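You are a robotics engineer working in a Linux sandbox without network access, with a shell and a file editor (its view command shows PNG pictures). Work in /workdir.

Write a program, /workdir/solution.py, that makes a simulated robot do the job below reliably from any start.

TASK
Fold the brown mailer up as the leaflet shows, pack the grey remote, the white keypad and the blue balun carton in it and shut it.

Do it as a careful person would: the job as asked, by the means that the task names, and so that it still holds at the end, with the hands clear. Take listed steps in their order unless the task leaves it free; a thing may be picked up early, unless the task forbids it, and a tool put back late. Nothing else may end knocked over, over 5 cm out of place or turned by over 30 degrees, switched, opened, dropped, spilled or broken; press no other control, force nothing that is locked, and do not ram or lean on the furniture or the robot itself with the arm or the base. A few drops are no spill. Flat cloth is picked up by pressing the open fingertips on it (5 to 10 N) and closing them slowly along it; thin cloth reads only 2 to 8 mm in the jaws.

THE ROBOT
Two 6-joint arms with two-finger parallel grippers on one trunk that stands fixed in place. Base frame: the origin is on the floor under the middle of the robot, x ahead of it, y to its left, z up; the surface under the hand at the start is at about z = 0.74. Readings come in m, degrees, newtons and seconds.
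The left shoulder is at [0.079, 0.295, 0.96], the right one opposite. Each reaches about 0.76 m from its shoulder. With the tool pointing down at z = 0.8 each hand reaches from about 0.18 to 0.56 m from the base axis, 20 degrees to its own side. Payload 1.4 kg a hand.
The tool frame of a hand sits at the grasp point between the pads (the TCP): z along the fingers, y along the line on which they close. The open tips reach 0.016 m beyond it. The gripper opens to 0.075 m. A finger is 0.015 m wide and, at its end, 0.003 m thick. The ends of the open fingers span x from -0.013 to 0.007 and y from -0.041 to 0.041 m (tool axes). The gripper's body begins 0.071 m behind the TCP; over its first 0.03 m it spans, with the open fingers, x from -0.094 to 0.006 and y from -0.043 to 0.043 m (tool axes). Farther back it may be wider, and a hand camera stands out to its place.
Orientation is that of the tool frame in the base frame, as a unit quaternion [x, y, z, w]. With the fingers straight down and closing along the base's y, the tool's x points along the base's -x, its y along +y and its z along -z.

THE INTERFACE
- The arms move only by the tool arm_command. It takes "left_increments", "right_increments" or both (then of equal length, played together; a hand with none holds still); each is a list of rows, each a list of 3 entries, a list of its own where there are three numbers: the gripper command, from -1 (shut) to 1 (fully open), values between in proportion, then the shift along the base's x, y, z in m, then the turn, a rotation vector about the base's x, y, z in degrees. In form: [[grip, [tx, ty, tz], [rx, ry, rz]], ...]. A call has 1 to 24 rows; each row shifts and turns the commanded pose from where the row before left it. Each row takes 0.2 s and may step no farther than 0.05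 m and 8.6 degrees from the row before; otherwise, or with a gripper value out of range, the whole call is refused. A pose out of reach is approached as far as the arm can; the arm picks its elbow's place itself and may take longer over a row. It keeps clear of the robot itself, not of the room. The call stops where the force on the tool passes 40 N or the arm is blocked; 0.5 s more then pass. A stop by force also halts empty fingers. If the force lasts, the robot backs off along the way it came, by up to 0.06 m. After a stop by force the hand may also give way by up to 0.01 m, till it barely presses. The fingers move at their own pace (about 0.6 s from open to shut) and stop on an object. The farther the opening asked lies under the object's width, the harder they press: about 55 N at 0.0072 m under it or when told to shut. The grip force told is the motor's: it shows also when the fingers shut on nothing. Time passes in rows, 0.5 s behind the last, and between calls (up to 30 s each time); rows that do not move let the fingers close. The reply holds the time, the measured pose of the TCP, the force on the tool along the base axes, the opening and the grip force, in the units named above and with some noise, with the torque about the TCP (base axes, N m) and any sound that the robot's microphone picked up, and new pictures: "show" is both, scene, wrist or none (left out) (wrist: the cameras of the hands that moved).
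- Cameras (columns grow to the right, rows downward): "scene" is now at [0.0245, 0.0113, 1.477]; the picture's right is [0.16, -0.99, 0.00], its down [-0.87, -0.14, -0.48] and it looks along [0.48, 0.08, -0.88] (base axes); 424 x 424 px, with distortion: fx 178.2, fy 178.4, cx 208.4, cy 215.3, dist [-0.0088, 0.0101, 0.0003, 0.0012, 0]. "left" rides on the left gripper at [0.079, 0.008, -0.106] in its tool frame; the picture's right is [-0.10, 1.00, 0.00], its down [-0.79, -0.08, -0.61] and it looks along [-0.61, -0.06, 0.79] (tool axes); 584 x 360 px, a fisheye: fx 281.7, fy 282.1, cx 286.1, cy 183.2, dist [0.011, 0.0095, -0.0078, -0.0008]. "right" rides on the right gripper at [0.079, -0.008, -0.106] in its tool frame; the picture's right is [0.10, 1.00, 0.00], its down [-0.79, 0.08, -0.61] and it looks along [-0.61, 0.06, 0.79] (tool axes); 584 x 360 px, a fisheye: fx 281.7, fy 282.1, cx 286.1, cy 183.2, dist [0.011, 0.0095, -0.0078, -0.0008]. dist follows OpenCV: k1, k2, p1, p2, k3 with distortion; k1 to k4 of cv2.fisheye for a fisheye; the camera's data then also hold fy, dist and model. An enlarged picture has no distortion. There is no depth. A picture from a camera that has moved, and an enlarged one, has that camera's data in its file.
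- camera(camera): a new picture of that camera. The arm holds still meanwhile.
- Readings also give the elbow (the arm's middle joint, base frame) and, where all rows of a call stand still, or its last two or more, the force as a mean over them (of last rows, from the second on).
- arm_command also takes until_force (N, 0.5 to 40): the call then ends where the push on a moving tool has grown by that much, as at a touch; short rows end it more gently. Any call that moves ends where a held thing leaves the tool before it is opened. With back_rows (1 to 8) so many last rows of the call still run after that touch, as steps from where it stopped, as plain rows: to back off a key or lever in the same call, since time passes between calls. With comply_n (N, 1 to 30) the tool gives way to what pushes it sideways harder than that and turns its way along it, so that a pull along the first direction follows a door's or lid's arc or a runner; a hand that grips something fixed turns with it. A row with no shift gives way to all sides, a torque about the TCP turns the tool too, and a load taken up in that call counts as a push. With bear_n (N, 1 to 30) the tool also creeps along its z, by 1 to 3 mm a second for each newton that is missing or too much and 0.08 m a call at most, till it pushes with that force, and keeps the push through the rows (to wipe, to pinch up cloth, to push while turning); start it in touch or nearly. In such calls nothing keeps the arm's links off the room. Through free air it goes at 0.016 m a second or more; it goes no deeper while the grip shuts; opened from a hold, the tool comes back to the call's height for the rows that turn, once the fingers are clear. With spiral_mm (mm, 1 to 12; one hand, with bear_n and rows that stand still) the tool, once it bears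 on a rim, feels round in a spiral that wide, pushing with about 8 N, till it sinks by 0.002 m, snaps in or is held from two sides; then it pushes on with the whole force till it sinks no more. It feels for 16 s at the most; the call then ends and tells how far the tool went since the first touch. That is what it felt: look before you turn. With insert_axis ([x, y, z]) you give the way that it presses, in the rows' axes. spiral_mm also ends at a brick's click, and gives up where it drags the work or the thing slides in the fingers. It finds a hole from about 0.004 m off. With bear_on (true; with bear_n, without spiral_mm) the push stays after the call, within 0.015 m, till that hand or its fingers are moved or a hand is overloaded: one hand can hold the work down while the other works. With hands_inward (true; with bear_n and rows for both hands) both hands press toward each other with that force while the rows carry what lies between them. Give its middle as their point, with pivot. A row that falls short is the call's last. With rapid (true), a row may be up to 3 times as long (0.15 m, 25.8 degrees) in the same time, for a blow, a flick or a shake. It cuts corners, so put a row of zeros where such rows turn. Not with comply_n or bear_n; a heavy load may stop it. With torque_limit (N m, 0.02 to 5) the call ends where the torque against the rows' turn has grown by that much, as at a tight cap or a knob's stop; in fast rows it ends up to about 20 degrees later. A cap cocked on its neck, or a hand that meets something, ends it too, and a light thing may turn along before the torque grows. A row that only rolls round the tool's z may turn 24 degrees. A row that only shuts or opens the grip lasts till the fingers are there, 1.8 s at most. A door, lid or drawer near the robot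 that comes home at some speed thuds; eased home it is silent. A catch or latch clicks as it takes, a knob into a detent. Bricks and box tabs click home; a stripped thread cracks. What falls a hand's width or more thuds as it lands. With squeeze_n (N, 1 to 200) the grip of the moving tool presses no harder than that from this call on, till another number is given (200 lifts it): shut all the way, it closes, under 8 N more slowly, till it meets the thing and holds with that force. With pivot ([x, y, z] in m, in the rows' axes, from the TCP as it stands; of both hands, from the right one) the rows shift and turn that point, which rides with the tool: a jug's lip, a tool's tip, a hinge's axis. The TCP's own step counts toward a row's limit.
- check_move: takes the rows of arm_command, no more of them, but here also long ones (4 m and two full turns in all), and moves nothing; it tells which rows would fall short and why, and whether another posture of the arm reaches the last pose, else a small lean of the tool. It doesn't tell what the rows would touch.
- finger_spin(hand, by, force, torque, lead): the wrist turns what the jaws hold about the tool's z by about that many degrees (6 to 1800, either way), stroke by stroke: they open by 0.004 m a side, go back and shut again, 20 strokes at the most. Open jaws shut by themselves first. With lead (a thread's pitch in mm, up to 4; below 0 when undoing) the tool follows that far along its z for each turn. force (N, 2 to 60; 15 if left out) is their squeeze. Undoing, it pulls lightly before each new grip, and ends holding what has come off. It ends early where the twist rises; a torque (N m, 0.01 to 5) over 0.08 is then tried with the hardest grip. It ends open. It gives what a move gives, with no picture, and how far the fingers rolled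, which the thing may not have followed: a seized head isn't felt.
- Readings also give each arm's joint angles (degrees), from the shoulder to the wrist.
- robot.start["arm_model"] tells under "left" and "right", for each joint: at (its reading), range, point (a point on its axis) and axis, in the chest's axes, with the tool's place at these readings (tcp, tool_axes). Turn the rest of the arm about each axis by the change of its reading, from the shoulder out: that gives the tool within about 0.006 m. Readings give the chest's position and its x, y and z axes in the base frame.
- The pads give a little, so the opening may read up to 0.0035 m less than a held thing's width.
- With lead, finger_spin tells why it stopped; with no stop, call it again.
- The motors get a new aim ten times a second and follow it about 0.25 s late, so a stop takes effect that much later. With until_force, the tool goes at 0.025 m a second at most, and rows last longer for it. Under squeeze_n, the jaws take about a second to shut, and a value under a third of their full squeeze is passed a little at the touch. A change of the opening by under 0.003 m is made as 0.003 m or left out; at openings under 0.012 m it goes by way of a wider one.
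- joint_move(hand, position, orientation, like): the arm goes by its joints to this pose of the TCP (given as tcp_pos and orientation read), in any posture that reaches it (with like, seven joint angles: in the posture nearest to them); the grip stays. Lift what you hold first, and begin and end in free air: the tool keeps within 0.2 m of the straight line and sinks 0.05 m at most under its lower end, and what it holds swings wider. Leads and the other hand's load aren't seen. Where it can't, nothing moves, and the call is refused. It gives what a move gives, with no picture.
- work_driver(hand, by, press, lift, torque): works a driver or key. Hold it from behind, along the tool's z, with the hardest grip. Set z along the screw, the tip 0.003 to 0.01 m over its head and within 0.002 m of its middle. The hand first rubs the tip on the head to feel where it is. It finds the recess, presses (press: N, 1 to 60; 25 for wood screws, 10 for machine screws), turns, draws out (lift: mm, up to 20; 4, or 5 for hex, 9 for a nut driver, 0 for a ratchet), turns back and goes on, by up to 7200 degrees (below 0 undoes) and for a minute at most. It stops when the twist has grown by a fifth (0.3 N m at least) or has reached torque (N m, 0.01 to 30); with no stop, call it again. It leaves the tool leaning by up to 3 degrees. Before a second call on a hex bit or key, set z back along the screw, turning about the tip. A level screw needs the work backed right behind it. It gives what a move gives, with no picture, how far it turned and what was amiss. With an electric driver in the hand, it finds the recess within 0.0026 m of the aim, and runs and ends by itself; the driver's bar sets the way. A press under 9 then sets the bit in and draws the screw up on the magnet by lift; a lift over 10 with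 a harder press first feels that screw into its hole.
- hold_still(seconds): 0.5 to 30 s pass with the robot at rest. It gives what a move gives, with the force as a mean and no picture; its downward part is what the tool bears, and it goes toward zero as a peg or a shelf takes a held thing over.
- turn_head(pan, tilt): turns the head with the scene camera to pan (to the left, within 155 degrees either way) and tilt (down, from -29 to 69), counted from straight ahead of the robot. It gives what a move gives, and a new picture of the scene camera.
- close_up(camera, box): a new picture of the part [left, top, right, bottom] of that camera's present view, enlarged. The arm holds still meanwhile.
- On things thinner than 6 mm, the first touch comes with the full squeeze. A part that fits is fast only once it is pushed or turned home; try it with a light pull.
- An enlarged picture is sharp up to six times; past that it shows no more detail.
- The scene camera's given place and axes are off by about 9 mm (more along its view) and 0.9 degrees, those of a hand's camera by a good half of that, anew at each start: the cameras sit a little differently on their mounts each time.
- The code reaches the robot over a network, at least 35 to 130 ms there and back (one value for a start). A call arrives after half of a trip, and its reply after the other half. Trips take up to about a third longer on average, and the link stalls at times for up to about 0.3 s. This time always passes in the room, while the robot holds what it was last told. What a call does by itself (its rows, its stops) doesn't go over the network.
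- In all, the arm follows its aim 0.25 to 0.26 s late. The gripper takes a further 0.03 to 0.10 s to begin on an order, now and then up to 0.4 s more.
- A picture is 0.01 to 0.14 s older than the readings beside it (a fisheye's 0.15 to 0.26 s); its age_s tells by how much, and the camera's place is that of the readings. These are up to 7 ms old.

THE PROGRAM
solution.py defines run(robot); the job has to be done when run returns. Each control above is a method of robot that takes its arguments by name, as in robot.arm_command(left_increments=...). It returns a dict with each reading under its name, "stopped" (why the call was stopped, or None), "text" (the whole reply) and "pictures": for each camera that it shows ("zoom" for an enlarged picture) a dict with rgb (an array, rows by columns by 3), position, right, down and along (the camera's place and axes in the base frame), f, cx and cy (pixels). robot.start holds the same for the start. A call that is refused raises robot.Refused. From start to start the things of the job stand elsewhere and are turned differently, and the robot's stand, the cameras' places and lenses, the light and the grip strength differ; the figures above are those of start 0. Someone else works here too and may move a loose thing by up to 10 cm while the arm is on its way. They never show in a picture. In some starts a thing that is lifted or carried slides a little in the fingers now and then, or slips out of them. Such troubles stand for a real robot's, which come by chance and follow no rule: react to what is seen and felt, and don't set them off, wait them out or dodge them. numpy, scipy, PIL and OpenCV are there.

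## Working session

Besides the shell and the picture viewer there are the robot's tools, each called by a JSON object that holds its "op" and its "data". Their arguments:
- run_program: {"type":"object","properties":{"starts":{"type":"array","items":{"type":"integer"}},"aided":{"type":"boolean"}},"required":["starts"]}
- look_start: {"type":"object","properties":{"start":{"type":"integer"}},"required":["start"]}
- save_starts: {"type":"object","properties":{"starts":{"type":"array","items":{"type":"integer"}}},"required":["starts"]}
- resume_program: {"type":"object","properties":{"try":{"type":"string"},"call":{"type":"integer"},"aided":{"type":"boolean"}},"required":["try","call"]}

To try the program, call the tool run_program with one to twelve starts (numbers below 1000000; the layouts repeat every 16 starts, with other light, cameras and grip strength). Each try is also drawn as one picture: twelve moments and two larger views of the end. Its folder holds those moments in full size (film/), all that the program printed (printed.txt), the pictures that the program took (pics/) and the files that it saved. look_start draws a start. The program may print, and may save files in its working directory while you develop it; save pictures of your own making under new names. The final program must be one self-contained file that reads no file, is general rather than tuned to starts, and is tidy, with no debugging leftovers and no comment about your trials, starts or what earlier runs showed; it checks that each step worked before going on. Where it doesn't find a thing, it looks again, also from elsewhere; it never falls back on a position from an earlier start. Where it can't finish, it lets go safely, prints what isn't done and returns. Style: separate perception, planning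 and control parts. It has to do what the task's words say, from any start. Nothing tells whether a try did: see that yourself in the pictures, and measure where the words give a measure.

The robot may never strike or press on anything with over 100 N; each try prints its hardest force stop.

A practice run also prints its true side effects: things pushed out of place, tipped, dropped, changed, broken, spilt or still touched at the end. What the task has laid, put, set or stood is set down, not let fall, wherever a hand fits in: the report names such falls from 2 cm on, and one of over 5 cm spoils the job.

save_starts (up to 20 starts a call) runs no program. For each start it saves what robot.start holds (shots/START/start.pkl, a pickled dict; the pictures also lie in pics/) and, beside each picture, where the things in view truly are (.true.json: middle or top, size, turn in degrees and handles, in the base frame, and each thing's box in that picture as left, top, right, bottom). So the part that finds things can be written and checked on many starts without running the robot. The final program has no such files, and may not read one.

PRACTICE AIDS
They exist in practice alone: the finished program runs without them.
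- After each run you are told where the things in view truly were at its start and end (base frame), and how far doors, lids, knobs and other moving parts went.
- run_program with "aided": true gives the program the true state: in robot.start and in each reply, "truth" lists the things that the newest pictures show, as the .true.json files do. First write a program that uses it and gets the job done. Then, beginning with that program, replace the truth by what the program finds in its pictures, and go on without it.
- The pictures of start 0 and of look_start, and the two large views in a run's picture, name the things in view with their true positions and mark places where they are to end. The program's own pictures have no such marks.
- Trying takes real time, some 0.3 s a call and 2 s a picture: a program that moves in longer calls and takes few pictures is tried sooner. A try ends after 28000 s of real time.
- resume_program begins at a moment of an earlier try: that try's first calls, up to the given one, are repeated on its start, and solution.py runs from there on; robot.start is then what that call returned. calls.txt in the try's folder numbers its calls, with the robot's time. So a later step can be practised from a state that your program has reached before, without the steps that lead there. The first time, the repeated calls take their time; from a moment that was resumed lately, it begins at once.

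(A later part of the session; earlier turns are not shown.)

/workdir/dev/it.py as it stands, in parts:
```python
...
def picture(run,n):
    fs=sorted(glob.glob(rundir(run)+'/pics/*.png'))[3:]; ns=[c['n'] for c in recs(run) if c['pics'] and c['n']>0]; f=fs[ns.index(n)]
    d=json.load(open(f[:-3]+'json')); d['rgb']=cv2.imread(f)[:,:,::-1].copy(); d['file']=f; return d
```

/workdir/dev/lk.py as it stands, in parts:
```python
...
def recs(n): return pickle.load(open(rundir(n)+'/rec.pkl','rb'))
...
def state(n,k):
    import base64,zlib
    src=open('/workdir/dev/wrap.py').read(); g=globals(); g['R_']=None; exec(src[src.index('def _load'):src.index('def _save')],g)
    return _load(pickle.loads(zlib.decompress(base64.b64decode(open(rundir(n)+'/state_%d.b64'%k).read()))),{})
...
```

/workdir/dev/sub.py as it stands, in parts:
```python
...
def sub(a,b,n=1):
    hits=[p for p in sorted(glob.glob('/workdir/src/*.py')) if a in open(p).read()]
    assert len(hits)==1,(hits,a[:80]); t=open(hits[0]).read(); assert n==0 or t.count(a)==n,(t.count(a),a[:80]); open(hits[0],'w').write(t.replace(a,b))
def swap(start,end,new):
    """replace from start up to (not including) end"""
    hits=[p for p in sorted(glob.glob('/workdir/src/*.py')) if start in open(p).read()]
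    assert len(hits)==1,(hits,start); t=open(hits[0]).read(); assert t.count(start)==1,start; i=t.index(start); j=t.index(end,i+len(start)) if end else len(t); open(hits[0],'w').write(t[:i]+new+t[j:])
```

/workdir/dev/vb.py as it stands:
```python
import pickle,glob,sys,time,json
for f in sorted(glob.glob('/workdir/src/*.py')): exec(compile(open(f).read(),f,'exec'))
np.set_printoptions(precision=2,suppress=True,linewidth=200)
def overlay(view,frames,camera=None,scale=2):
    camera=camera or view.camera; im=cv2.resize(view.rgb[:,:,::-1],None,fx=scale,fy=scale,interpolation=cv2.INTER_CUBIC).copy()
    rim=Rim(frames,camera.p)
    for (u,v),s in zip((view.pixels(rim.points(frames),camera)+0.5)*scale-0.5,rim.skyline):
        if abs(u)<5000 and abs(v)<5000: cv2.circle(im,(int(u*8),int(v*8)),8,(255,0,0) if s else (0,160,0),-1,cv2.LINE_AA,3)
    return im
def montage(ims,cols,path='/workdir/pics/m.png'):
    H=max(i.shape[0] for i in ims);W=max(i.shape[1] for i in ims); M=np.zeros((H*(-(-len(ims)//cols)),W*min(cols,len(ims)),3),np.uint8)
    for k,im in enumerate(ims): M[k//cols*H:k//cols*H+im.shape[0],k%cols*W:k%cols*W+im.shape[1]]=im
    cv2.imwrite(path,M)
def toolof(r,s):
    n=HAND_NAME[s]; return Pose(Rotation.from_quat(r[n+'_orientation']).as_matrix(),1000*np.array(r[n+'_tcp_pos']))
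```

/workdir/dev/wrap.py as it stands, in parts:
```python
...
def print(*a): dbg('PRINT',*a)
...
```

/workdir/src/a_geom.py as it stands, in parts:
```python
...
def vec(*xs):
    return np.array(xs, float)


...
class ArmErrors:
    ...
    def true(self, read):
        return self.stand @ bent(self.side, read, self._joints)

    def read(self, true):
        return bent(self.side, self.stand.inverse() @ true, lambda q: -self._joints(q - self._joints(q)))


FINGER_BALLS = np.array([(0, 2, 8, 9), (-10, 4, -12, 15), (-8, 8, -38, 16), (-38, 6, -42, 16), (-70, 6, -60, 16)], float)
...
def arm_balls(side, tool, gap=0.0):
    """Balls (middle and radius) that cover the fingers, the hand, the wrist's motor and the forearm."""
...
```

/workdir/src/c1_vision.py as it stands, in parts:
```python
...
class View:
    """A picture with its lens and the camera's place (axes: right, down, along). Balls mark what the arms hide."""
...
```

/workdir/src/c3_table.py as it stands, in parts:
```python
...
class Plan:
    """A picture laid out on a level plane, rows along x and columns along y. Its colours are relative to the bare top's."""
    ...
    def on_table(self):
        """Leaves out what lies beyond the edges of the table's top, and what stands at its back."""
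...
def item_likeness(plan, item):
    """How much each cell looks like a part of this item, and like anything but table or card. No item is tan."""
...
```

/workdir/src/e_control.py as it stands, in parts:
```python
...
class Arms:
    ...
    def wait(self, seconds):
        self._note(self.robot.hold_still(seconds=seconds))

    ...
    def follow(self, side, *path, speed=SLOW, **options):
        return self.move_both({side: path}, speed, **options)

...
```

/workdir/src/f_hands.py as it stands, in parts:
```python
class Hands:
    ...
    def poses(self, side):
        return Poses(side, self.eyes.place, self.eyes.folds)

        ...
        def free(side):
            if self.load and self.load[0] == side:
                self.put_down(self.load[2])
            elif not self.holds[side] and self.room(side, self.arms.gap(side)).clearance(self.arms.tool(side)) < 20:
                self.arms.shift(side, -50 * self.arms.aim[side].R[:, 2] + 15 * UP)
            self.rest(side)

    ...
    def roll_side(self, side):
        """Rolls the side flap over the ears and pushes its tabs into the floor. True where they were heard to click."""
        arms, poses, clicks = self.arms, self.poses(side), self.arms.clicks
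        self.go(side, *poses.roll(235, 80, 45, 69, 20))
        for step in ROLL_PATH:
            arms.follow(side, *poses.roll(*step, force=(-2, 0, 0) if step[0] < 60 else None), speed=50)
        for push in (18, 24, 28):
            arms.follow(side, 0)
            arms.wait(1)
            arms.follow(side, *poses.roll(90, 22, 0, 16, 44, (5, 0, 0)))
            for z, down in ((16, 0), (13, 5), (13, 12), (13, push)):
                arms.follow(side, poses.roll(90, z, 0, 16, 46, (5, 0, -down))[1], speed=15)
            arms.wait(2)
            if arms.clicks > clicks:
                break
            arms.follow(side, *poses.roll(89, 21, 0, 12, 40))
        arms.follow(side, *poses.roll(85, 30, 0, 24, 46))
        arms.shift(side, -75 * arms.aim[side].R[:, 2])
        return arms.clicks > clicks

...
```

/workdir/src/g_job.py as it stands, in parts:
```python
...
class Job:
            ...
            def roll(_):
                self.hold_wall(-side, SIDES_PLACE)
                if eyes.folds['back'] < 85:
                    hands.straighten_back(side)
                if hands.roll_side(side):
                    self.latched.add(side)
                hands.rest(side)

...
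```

```bash
cd /workdir; cat $(ls -d runs/* | tail -1)/log.txt | cut -c1-150; sed -n '/keypad packed/,/balun carton packed/p' runs/102_start85/log.txt | cut -c1-150 | head -30;  sed -n '/balun carton packed/,/tuck folded/p' runs/102_start91/log.txt | cut -c1-150
```

```text
shut #347 outer 90.2 top 68.8 inner 111.3 sum 270.3 gap 8.4 F [ 0.2  2.3 -3.7] 
light #349 outer 90.3 top 69.2 inner 110.8 sum 270.3 gap 8.8 F [-2.3 -0.2  6.4] 
    z16 #351 outer 90.3 top 70.4 inner 109.6 sum 270.3 gap 9.0 F [-3.4 -4.6 16.1] 
  NOTE 352 heard : click, click
    z13 #353 outer 90.4 top 81.1 inner 99.2 sum 270.7 gap 9.0 F [-5.  -9.9 28. ] 
    z13 #355 outer 90.4 top 83.6 inner 96.8 sum 270.8 gap 9.0 F [-3.7 -6.5 27.1] 
open #357 outer 89.5 top 90.5 inner 88.8 sum 268.8 gap 16.0 F [ 2.6 -4.7 27.2] 
off #359 outer 89.6 top 90.5 inner 88.8 sum 268.9 gap 23.9 F [ 0.3 -0.4 -3.8] 
-- the keypad packed #423
  item #435 keypad (546,-274,59) err 40,-3,-1
> take 1 keypad #423-436 SETBACK the keypad is not where the hand can take it
PRINT Setback, the keypad packed: the keypad is not where the hand can take it
> withdraw #436-438 t791 
  look #440  (386,-5,-88) q0.99 err 0,0,-0.1 lid=5/3?
  inside [4004, 64, 56]
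  item #442 keypad (524,-306,60) err 1,1,-0
  item #453 keypad (544,-274,61) err 39,-1,1
> take 1 keypad #443-454 SETBACK the keypad is not where the hand can take it
PRINT Setback, the keypad packed: the keypad is not where the hand can take it
> withdraw #454-457 t818 
  look #459  (386,-5,-88) q0.99 err 0,0,-0.1 lid=5/3?
  inside [3988, 64, 68]
  item #461 keypad (524,-306,59) err 1,1,-1
  item #475 keypad (546,-274,59) err 40,-3,-1
> take 1 keypad #462-476 SETBACK the keypad is not where the hand can take it
PRINT Setback, the keypad packed: the keypad is not where the hand can take it
> withdraw #476-478 t845 
  look #480  (386,-5,-88) q0.99 err 0,0,-0.1 lid=5/3?
  inside [3992, 68, 64]
  item #482 keypad (524,-306,59) err 1,1,-1
  item #496 keypad (546,-272,60) err 42,-2,-0
> take 1 keypad #483-497 SETBACK the keypad is not where the hand can take it
PRINT Setback, the keypad packed: the keypad is not where the hand can take it
> withdraw #497-499 t872 
  look #501  (386,-5,-88) q0.99 err 0,0,-0.1 lid=5/3?
  inside [4012, 64, 60]
  item #503 keypad (524,-306,59) err 1,1,-1
  item #514 keypad (544,-274,61) err 39,-1,1
-- the balun carton packed #544
  item #547 balun carton (522,-534,96) err 4,-2,0
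> take 1 balun carton (0, -15, 15, -30, 30) #544-559 t997 
> put_down (522,-532,-140) #559-564 t1008 
  look #567  (386,-3,-88) q0.99 err -0,1,0.1 lid=1/0?
  inside [860, 3244, 0]
  item #569 balun carton (526,-532,40) err -1,1,0
  item #572 balun carton (526,-528,39) err -3,-2,-1
> take 1 balun carton #569-585 t1036 
  NOTE 586 right hand out of reach, approached as far as the arm can : row 6 (row 6: joint 6 at its end (1 is at the shoulder); short by 0.019 m and 1
> put_in 2 #585-595 SETBACK something is in the way of the balun carton
PRINT Setback, the balun carton packed: something is in the way of the balun carton
  NOTE 597 right hand out of reach, approached as far as the arm can : row 6 (row 6: joint 4 at its end (1 is at the shoulder); short by 0.007 m and 5
> put_down (526,-528,39) #595-602 t1071 
> withdraw #595-604 t1078 
  look #606  (388,-0,-87) q0.98 err -1,0,-0.3 lid=2/-0?
  inside [864, 3260, 0]
  item #611 balun carton (526,-524,39) err -4,-3,1
  item #622 balun carton (526,-528,38) err -1,0,0
> take 1 balun carton #608-624 t1104 
  NOTE 625 right hand out of reach, approached as far as the arm can : row 5 (row 5: joint 6 at its end (1 is at the shoulder); short by 0.012 m and 1
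> put_in 2 #624-635 t1125 
  look #638  (390,3,-84) q0.98 err -1,-0,-0.2 lid=1/-0?
  inside [1816, 1776, 1888]
-- the tuck folded #639
```

```bash
cd /workdir; cat > /tmp/e.py <<'EOF'
exec(open('/workdir/dev/sub.py').read())
swap("        for push in (18, 24, 28):\n","        arms.follow(side, *poses.roll(85, 30, 0, 24, 46))","""        for squeeze, push in ((13, 18), (16, 24), (11, 26)):
            arms.follow(side, *poses.roll(89, 21, 0, 0, 40))
            arms.wait(2)
            arms.follow(side, poses.roll(89, 22, 0, 8, 44)[1], squeeze_n=squeeze)
            for z, down in ((16, 0), (13, 5), (13, push - 6)):
                arms.follow(side, poses.roll(89, z, 0, 8, 46, (0, 0, -down))[1], speed=15)
            arms.follow(side, *poses.roll(90, 13, 0, 16, 46, (0, 0, -push)), squeeze_n=200)
            arms.wait(2)
            if arms.clicks > clicks:
                break
            arms.follow(side, poses.roll(89, 21, 0, 16, 40)[1])
""")
EOF
cat dev/sub.py; python3 /tmp/e.py; sed -n '/def roll_side/,/def fold_tuck/p' src/f_hands.py; python3 dev/tr.py 102_start91 1 585 596 floor 0 | cut -c1-150; sed -n '/^def item_likeness/,/^def contents/p' src/c3_table.py
```

```text
import glob
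def sub(a,b,n=1):
    hits=[p for p in sorted(glob.glob('/workdir/src/*.py')) if a in open(p).read()]
    assert len(hits)==1,(hits,a[:80]); t=open(hits[0]).read(); assert n==0 or t.count(a)==n,(t.count(a),a[:80]); open(hits[0],'w').write(t.replace(a,b))
def swap(start,end,new):
    """replace from start up to (not including) end"""
    hits=[p for p in sorted(glob.glob('/workdir/src/*.py')) if start in open(p).read()]
    assert len(hits)==1,(hits,start); t=open(hits[0]).read(); assert t.count(start)==1,start; i=t.index(start); j=t.index(end,i+len(start)) if end else len(t); open(hits[0],'w').write(t[:i]+new+t[j:])
    def roll_side(self, side):
        """Rolls the side flap over the ears and pushes its tabs into the floor. True where they were heard to click."""
        arms, poses, clicks = self.arms, self.poses(side), self.arms.clicks
        self.go(side, *poses.roll(235, 80, 45, 69, 20))
        for step in ROLL_PATH:
            arms.follow(side, *poses.roll(*step, force=(-2, 0, 0) if step[0] < 60 else None), speed=50)
        for squeeze, push in ((13, 18), (16, 24), (11, 26)):
            arms.follow(side, *poses.roll(89, 21, 0, 0, 40))
            arms.wait(2)
            arms.follow(side, poses.roll(89, 22, 0, 8, 44)[1], squeeze_n=squeeze)
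            for z, down in ((16, 0), (13, 5), (13, push - 6)):
                arms.follow(side, poses.roll(89, z, 0, 8, 46, (0, 0, -down))[1], speed=15)
            arms.follow(side, *poses.roll(90, 13, 0, 16, 46, (0, 0, -push)), squeeze_n=200)
            arms.wait(2)
            if arms.clicks > clicks:
                break
            arms.follow(side, poses.roll(89, 21, 0, 16, 40)[1])
        arms.follow(side, *poses.roll(85, 30, 0, 24, 46))
        arms.shift(side, -75 * arms.aim[side].R[:, 2])
        return arms.clicks > clicks

    def fold_tuck(self, side):
585 arm_ [530. 125.  35.] gap49 F [ 1.  1. -3.]  box 380 -4 -88  
586 arm_ [409.  47.  40.] gap49 F [ 2.  5. -3.]  box 380 -4 -88  
587 arm_ [137. -10.  99.] gap48 F [ 3. -5. -1.]  box 382 -2 -86  
588 arm_ [-2. -7. 99.] gap48 F [ 5. -3.  0.]  box 382 -2 -86  
589 hold [ -0.  -9. 100.] gap48 F [ 6. -3. -1.]  box 382 -2 -86  
590 arm_ [  3. -12.  95.] gap48 F [-5.  4. -1.]  box 382 -2 -86  
591 hold [  0. -10.  95.] gap48 F [-6.  5. -1.]  box 382 -2 -86  
592 arm_ [ -0. -11.  97.] gap48 F [ 6. -5.  1.]  box 382 -2 -86  
593 arm_ [-0.  9. 86.] gap48 F [ 5. -5. -1.]  box 382 -2 -86  
594 arm_ [ 1.  9. 53.] gap48 F [ 1. -1.  2.]  box 382 -2 -86 row 9 (right hand): the force on t 
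595 arm_ [301. -29.  98.] gap48 F [-1.  4. -1.]  box 382 -2 -86  
596 arm_ [442.  60.  63.] gap48 F [-3. -8. -0.]  box 382 -2 -86  
def item_likeness(plan, item):
    """How much each cell looks like a part of this item, and like anything but table or card. No item is tan."""
    foreign = ramp(np.minimum(plan.backdrop(plan.yellowness), 0) - plan.yellowness, 0.03, 0.09)
    weight, size = np.nan_to_num(foreign), (2 * int(22 / plan.cell) + 1,) * 2
    blue, dark, bright = (cv2.blur(weight * mask, size) / (cv2.blur(weight, size) + 0.02) for mask in (
        plan.redness < -0.27, plan.light < -0.06, plan.light - plan.backdrop(plan.light) > -0.15))
    shade = {'remote': ramp(blue, 0.35, 0.2) * ramp(dark, 0.4, 0.65),
             'keypad': ramp(blue, 0.15, 0.03) * ramp(bright, 0.3, 0.6) * ramp(dark, 0.9, 0.65),
             'balun carton': ramp(blue, 0.12, 0.3)}
    clutter = np.maximum(foreign, ramp(plan.yellowness, -0.07, -0.12))
    return foreign * shade[item], clutter * ramp(plan.light, 0.12, 0) if item == 'remote' else clutter


def fit_item(view, plan, item, about, yaws):
    eye = view.camera.p - (*about[:2], TABLE_Z)

    def silhouette(yaw):
        corners = item_corners(item) @ turn_z(yaw).T
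        corners = np.vstack([eye + (corners - eye) * (eye[2] - plan.height) / (eye[2] - z) for z in (0, ITEM_HEIGHT)])
        return [corners[ConvexHull(corners[:, :2]).vertices]]
    return plan.best_fit(*item_likeness(plan, item), silhouette, yaws, 3 * plan.cell + 4)


def rough_places(view, item):
    """The points of the table that look most like an item, the best first."""
    plan = table_plan(view, ITEM_HEIGHT / 2).on_table()
    while True:
        point = fit_item(view, plan, item, view.camera.p, range(0, 180, 10))[0].p
        yield point
        plan.leave_out(np.linalg.norm(plan.xy - point[:2], axis=2) < 70)


def find_item(view, item, near, least):
    """An item that lies near a point and stands out by at least so much, or None. Its x runs along its length."""
    plan = Plan(view, near[:2] - 170, near[:2] + 170, ITEM_HEIGHT / 2, 2).on_table()
    place, _ = fit_item(view, plan, item, near, range(0, 180, 10))
    place, contrast = fit_item(view, plan, item, place.p, place.yaw + np.arange(-7, 8))
    return place if contrast > least else None


def contents(view, place):
```

```bash
cd /workdir; cat dev/it.py | head -30; ls runs/102_start85/pics | grep -E "^4(2[5-9]|3[0-6])"; python3 - <<'EOF'
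import cv2,numpy as np,glob
fs=sorted(glob.glob('/workdir/runs/102_start85/pics/42[5-9]_right.png')+glob.glob('/workdir/runs/102_start85/pics/43[0-6]_right.png'))
cv2.imwrite('/workdir/pics/m.png',np.hstack([cv2.imread(f) for f in fs]))
EOF
sed -n '/^class Plan/,/^def table_plan/p' src/c3_table.py
```

```text
exec(open('/workdir/dev/lk.py').read().split("if __name__")[0])
import os
def picture(run,n):
    fs=sorted(glob.glob(rundir(run)+'/pics/*.png'))[3:]; ns=[c['n'] for c in recs(run) if c['pics'] and c['n']>0]; f=fs[ns.index(n)]
    d=json.load(open(f[:-3]+'json')); d['rgb']=cv2.imread(f)[:,:,::-1].copy(); d['file']=f; return d
435_zoom.json
435_zoom.png
class Plan:
    """A picture laid out on a level plane, rows along x and columns along y. Its colours are relative to the bare top's."""

    def __init__(self, view, low, high, height, cell):
        self.low, self.height, self.cell = np.array(low, float), height, cell
        self.xy = np.stack(np.meshgrid(*(np.arange(a, b, cell) for a, b in zip(low, high)), indexing='ij'), -1).astype(float)
        pixels = view.pixels(np.dstack([self.xy, np.full(self.xy.shape[:2], TABLE_Z + height)]))
        redness, yellowness, light, self.green = (sample(np.where(view.hidden, np.float32(np.nan), layer), pixels) for layer in (
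            view.redness, view.yellowness, view.light, view.rgb[..., 1].astype(np.float32)))
        self.hidden = sample(view.hidden.astype(np.float32), pixels) > 0
        if np.isfinite(light).mean() < 0.02:
            raise Setback('the table is not in sight')
        top = light > np.nanpercentile(light, 75) - 0.5
        top &= yellowness < np.percentile(yellowness[top], 35) + 0.07
        self.redness, self.yellowness, self.light = (layer - np.median(layer[top]) for layer in (redness, yellowness, light))

    def cells(self, points):
        return tuple(np.clip(np.round((points[..., k] - self.low[k]) / self.cell), 0, self.xy.shape[k] - 1).astype(int) for k in (0, 1))

    def leave_out(self, mask):
        for layer in (self.redness, self.yellowness, self.light):
            layer[mask] = np.nan

    def on_table(self):
        """Leaves out what lies beyond the edges of the table's top, and what stands at its back."""
        bare = ((self.yellowness > -0.055) | (self.green > 250)) & (self.light > -0.6)
        bare = cv2.morphologyEx(bare.astype(np.uint8), cv2.MORPH_OPEN, self.disc(8))
        _, labels, sizes, _ = cv2.connectedComponentsWithStats(bare)
        large = 1 + np.flatnonzero(sizes[1:, cv2.CC_STAT_AREA] > 0.1 * bare.sum())
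        bay = int(150 / self.cell)
        top = np.pad(np.isin(labels, large) | self.hidden, bay).astype(np.uint8)
        self.leave_out(grey_closing(top, (bay, bay))[bay:-bay, bay:-bay] == 0)
        return self

    def backdrop(self, layer):
        """A layer without the small things in it."""
        coarse = np.clip(100 * np.nan_to_num(layer) + 128.5, 0, 255).astype(np.uint8)
        return (cv2.medianBlur(coarse, 2 * int(60 / self.cell) + 1) - 128.0) / 100

    def disc(self, radius):
        return cv2.getStructuringElement(cv2.MORPH_ELLIPSE, (2 * int(radius / self.cell) + 1,) * 2)

    def covered(self, outlines, margin):
        """The cells within a margin of these convex outlines."""
        area = np.zeros(self.light.shape, np.uint8)
        for outline in outlines:
            cv2.fillConvexPoly(area, np.round((outline[:, :2] - self.low) / self.cell).astype(np.int32)[:, ::-1].copy(), 1)
        return cv2.dilate(area, self.disc(margin)) > 0

    def stencil(self, outlines, margin):
        """Outlines about the origin, filled, as a square picture."""
        half = int((max(np.abs(outline[:, :2]).max() for outline in outlines) + margin) / self.cell) + 1
        picture = np.zeros((8 * half + 4,) * 2, np.uint8)
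        for outline in outlines:
            corners = 4 * (outline[:, 1::-1] / self.cell + half) + 1.5
            cv2.fillPoly(picture, [np.round(16 * corners).astype(np.int32)], 255, shift=4)
        return cv2.resize(picture, (2 * half + 1,) * 2, interpolation=cv2.INTER_AREA).astype(np.float32) / 255

    def best_fit(self, likeness, clutter, outlines_at, yaws, band):
        """The place where a shape holds most likeness and has least clutter round it, and that contrast, up to 1."""
        seen, fits = np.isfinite(self.light).astype(np.float32), []
        for yaw in yaws:
            inside = self.stencil(outlines_at(yaw), band)
            shares = [cv2.filter2D(np.nan_to_num(layer).astype(np.float32), -1, part, borderType=cv2.BORDER_CONSTANT)
                      / np.maximum(cv2.filter2D(seen, -1, part, borderType=cv2.BORDER_CONSTANT), 0.8 * part.sum())
                      for layer, part in ((likeness, inside), (clutter, cv2.dilate(inside, self.disc(band)) - inside))]
            contrast = shares[0] - shares[1]
            cell = np.unravel_index(contrast.argmax(), contrast.shape)
            fits.append((flat_pose(*self.xy[cell], yaw), float(contrast[cell])))
        return max(fits, key=lambda fit: fit[1])


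def table_plan(view, height):Traceback (most recent call last):
  File "<stdin>", line 3, in <module>
    return _nx.concatenate(arrs, 1, dtype=dtype, casting=casting)
           ~~~~~~~~~~~~~~~^^^^^^^^^^^^^^^^^^^^^^^^^^^^^^^^^^^^^^^
ValueError: need at least one array to concatenate
```

View /workdir/pics/m.png

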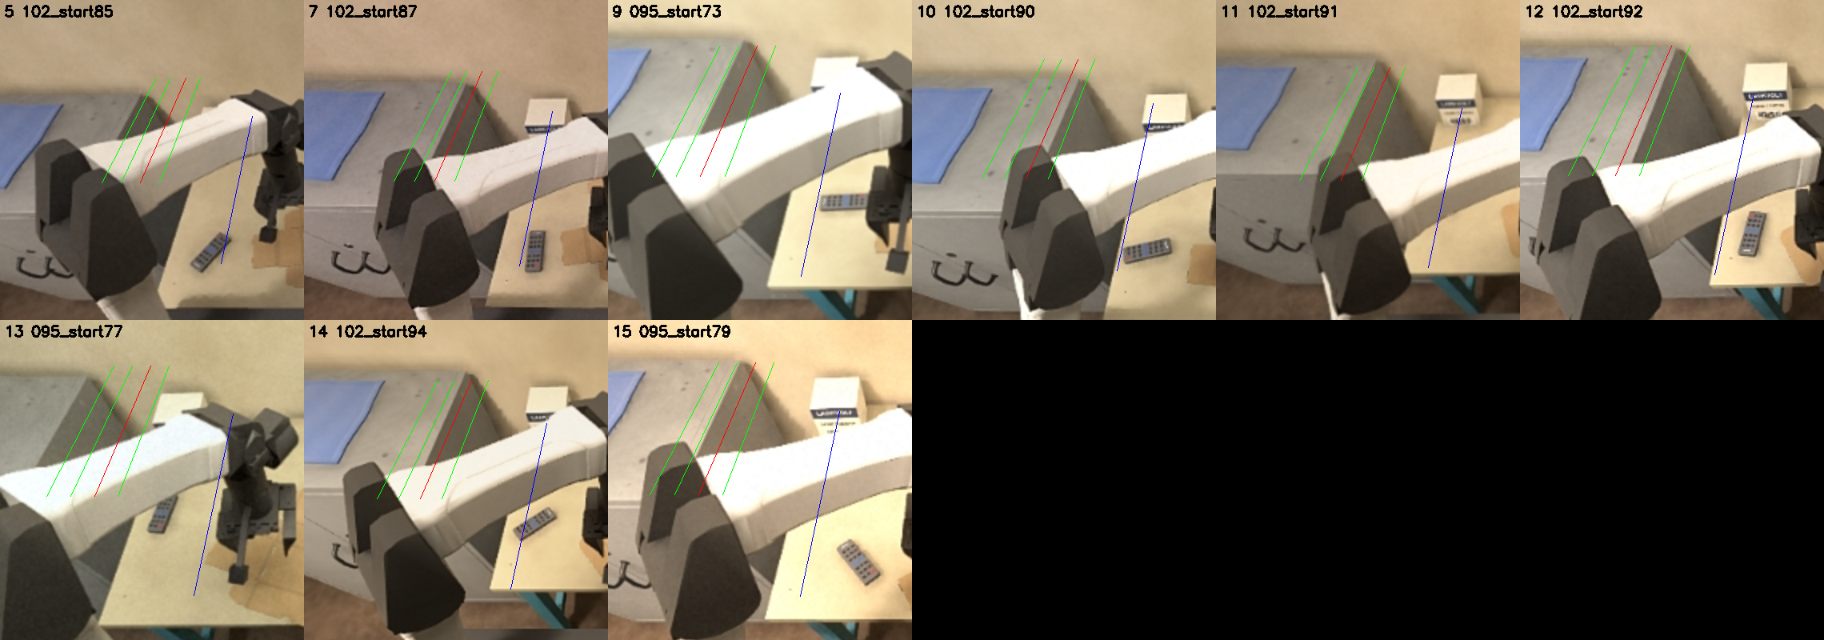

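```bash
cd /workdir; cat > /tmp/t.py <<'EOF'
exec(open('/workdir/dev/it.py').read().split("if __name__")[0])
run_='102_start85'; k,job,G,*_=state(run_,423); rs={c['n']:c for c in recs(run_)}
d=picture(run_,435); rd=rs[434]['r']; T=job.arms.errors[1].true(toolof(rd,1))
hid=(arm_balls(1,T,1000*rd['right_finger_gap'])+(0,0,0,-3))[:2*len(FINGER_BALLS)]
v=View(d,T@job.eyes.mounts[1],hid); near=vec(524,-306,740)
plan=Plan(v,near[:2]-170,near[:2]+170,8,2).on_table(); a,b=item_likeness(plan,'keypad')
im=lambda x:cv2.resize(cv2.cvtColor(np.uint8(255*np.clip(np.nan_to_num(x,nan=0.3),0,1))[::-1,::-1].copy(),cv2.COLOR_GRAY2BGR),(360,360))
cv2.imwrite('/workdir/pics/m.png',np.hstack([d['rgb'][:,:,::-1],im(a),im(b),im(plan.light+0.7)]))
EOF
python3 /tmp/t.py
```

```text
Traceback (most recent call last):
  File "/tmp/t.py", line 1, in <module>
    exec(open('/workdir/dev/it.py').read().split("if __name__")[0])
    ~~~~^^^^^^^^^^^^^^^^^^^^^^^^^^^^^^^^^^^^^^^^^^^^^^^^^^^^^^^^^^^
  File "<string>", line 1
    exec(open('/workdir/dev/lk.py').read().split("
                                                 ^
SyntaxError: unterminated string literal (detected at line 1)
```

View /workdir/pics/m.png

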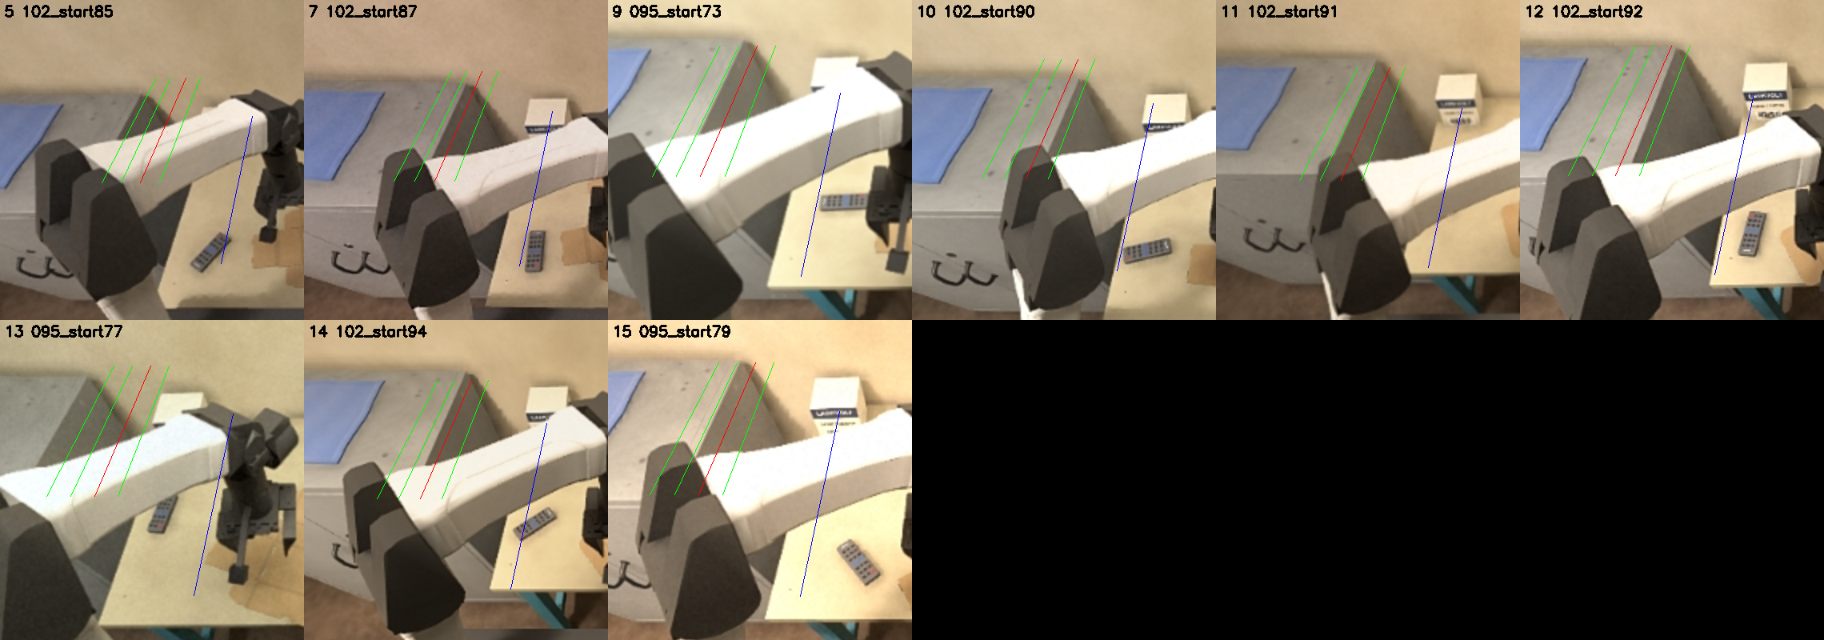

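```bash
cd /workdir; sed -i "1s/.*/exec(open('\/workdir\/dev\/it.py').read())/" /tmp/t.py; python3 /tmp/t.py && echo ok
```

```text
ok
```

View /workdir/pics/m.png

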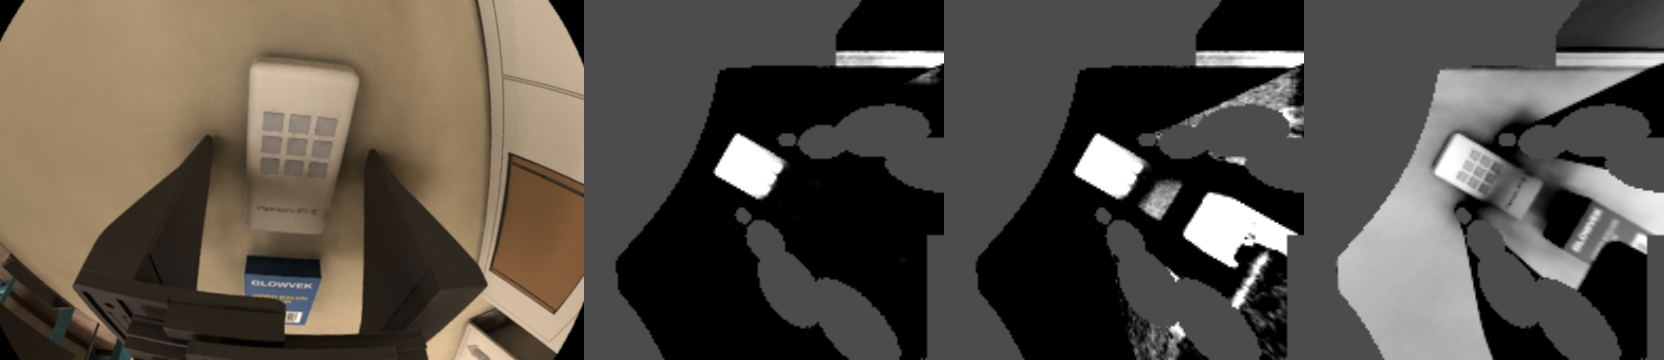

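```bash
cd /workdir; for s in 91 94; do sed -n '/left wing folded/,$p' runs/102_start$s/log.txt | cut -c1-130; done; sed -n '/left back ear folded/,/left front ear/p' runs/102_start85/log.txt | cut -c1-130; python3 dev/tr.py 102_start91 -1 672 681 lid 0 lid wingL | cut -c1-150
```

```text
-- the left wing folded #663
> pinch_wall 1 #663-670 t1192 
  look #671  (392,-2,-85) q1.00 err -1,-1,-0.0 lid=4/1
> fold_wing -1 #671-681 t1213 
  look #683  (399,-2,-86) q0.98 err -1,-1,0.4 lid=-4/-15? wingL=59/58?
> fold_wing -1 #683-693 t1238 
  look #695  (398,-2,-86) q0.98 err -1,-1,0.3 lid=-3/-6? wingL=97/99?
-- the right wing folded #695
  look #699  (398,-1,-86) q0.99 err -1,-1,0.3 front=89/89? lid=0/-1?
> pinch_wall -1 #699-707 t1265 
  look #708  (398,-1,-86) q0.97 err -1,-1,0.4 lid=0/-1?
> fold_wing 1 #708-715 t1282 
  look #717  (402,-2,-86) q0.96 err -0,-0,-0.6 lid=1/-6? wingR=94/93?
-- the lid folded #720
  look #721  (401,-1,-86) q1.00 err -1,-1,0.5 lid=0/-1?
> break_lid 1 #721-729 t1320 
  look #731  (410,-1,-85) q0.99 err 0,2,0.2 lid=32/30?
-- shut #731
> shut 1 #731-750 t1367 
  look #753  (415,-7,-96) q0.99 err 0,-0,0.3 
DONE #753 t1374 cpu113
-- the left wing folded #664
> pinch_wall 1 #664-671 t1160 
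  look #672  (392,-10,-88) q0.99 err -1,-0,-0.0 lid=6/4
> fold_wing -1 #672-682 t1180 
  look #684  (400,-13,-89) q0.98 err -1,-0,0.1 lid=-6/-4 wingL=59/58?
> fold_wing -1 #684-694 t1205 
  look #696  (398,-12,-89) q0.98 err -3,1,-0.5 lid=-7/-5 wingL=98/96?
-- the right wing folded #696
  look #700  (399,-12,-89) q0.99 err -1,1,-0.5 front=89/89? lid=-3/-5?
> pinch_wall -1 #700-708 t1230 
  look #709  (397,-12,-89) q0.97 err -2,0,-0.3 lid=-3/-5?
> fold_wing 1 #709-718 t1249 
  look #720  (397,-10,-88) q1.00 err -2,0,-0.9 lid=-3/-7? wingR=95/95?
-- the lid folded #723
  look #724  (398,-11,-88) q1.00 err -1,1,0.0 lid=-2/-1?
> break_lid 1 #724-737 t1290 
  look #739  (405,-11,-87) q0.97 err -1,-1,-0.6 lid=30/32?
-- shut #739
> shut 1 #739-761 t1340 
  look #764  (411,-16,-96) q0.99 err -0,1,-0.6 
DONE #764 t1348 cpu113
-- the left back ear folded #239
  look #243  (402,-12,-90) q0.98 err 0,1,-0.0 front=78/79? back=74/74?
> pinch_wall 1 #243-248 t446 
> shift_mailer 1 (400,-10,-90) #248-249 t447 
  look #250  (405,-11,-90) q0.97 err 0,-0,0.0 back=74/75
> fold_ear -1 back #250-256 t470 
  look #258  (405,-14,-92) q0.98 err -0,0,-0.1 back=75/75 bearL=7/6?
> fold_ear -1 back #258-267 t501 
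  look #269  (404,-12,-91) q0.98 err -0,-0,0.1 back=73/74 bearL=87/87
-- the left front ear folded #269
672 arm_ [177. 177. -25.] gap0 F [-1. -6.  0.] lid?1 wingL=3 box 388 -2 -85  
673 hold [174. 180. -26.] gap0 F [-1. -7.  1.] lid?1 wingL=3 box 388 -2 -85  
674 arm_ [173. 179. -26.] gap0 F [-1. -9.  2.] lid?1 wingL=3 box 388 -2 -85  
675 hold [173. 180. -26.] gap0 F [-1. -7.  1.] lid?1 wingL=3 box 388 -2 -85  
676 arm_ [172. 178. -26.] gap0 F [-1. -8.  1.] lid?1 wingL=3 box 388 -2 -85  
677 arm_ [118. 176. -16.] gap0 F [ 0.  2. -3.] lid?1 wingL=3 box 388 -2 -85  
678 arm_ [ 72. 171.  45.] gap0 F [ 2. -1.  3.] lid?1 wingL=98 box 391 -4 -86  
679 arm_ [ 50. 175.  12.] gap0 F [ 1. -6.  5.] lid=-15 wingL=121 box 394 -4 -87  
680 hold [ 51. 176.  10.] gap0 F [ 0. -6.  3.] lid=-15 wingL=120 box 395 -3 -87  
681 arm_ [132. 177.  72.] gap0 F [ 0.  3. -3.] lid?-15 wingL=58 box 395 -4 -86  
```

```bash
cd /workdir; cat > /tmp/t.py <<'EOF'
exec(open('/workdir/dev/lk.py').read().split("if __name__")[0])
for d in sorted(glob.glob('/workdir/runs/102*')+glob.glob('/workdir/runs/095*')):
    ks=sorted(int(f.split('_')[-1][:-4]) for f in glob.glob(d+'/state_*.b64'))
    for k in (ks[1],ks[-1]):
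        job=state(d.split('/')[-1],k)[1]; plan,free=job.eyes.plan,job.eyes.free
        if plan is None: continue
        ys=[plan.xy[0,j,1] for j in range(free.shape[1]) if free[:,j].sum()*plan.cell>200]
        print(d[14:],k,min(ys),max(ys),end=' | ')
    print()
EOF
python3 /tmp/t.py
```

```text
095_start69 47 -612.0 508.0 | 095_start69 118 -636.0 468.0 | 
095_start71 47 -660.0 404.0 | 095_start71 181 -660.0 364.0 | 
095_start73 47 -660.0 392.0 | 095_start73 261 -660.0 372.0 | 
095_start74 47 -628.0 308.0 | 095_start74 109 -632.0 316.0 | 
095_start75 47 -660.0 368.0 | 095_start75 82 -660.0 368.0 | 
095_start76 47 -652.0 328.0 | 095_start76 196 -660.0 312.0 | 
095_start77 47 -652.0 516.0 | 095_start77 310 -660.0 516.0 | 
095_start78 47 -660.0 380.0 | 095_start78 89 -660.0 364.0 | 
095_start79 47 -652.0 384.0 | 095_start79 232 -652.0 360.0 | 
102_start85 47 -644.0 472.0 | 102_start85 713 -660.0 464.0 | 
102_start87 47 -660.0 384.0 | 102_start87 568 -660.0 364.0 | 
102_start90 47 -624.0 356.0 | 102_start90 344 -660.0 316.0 | 
102_start91 47 -660.0 392.0 | 102_start91 753 -660.0 368.0 | 
102_start92 47 -616.0 336.0 | 102_start92 248 -660.0 308.0 | 
102_start94 47 -660.0 376.0 | 102_start94 764 -660.0 360.0 | 
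```

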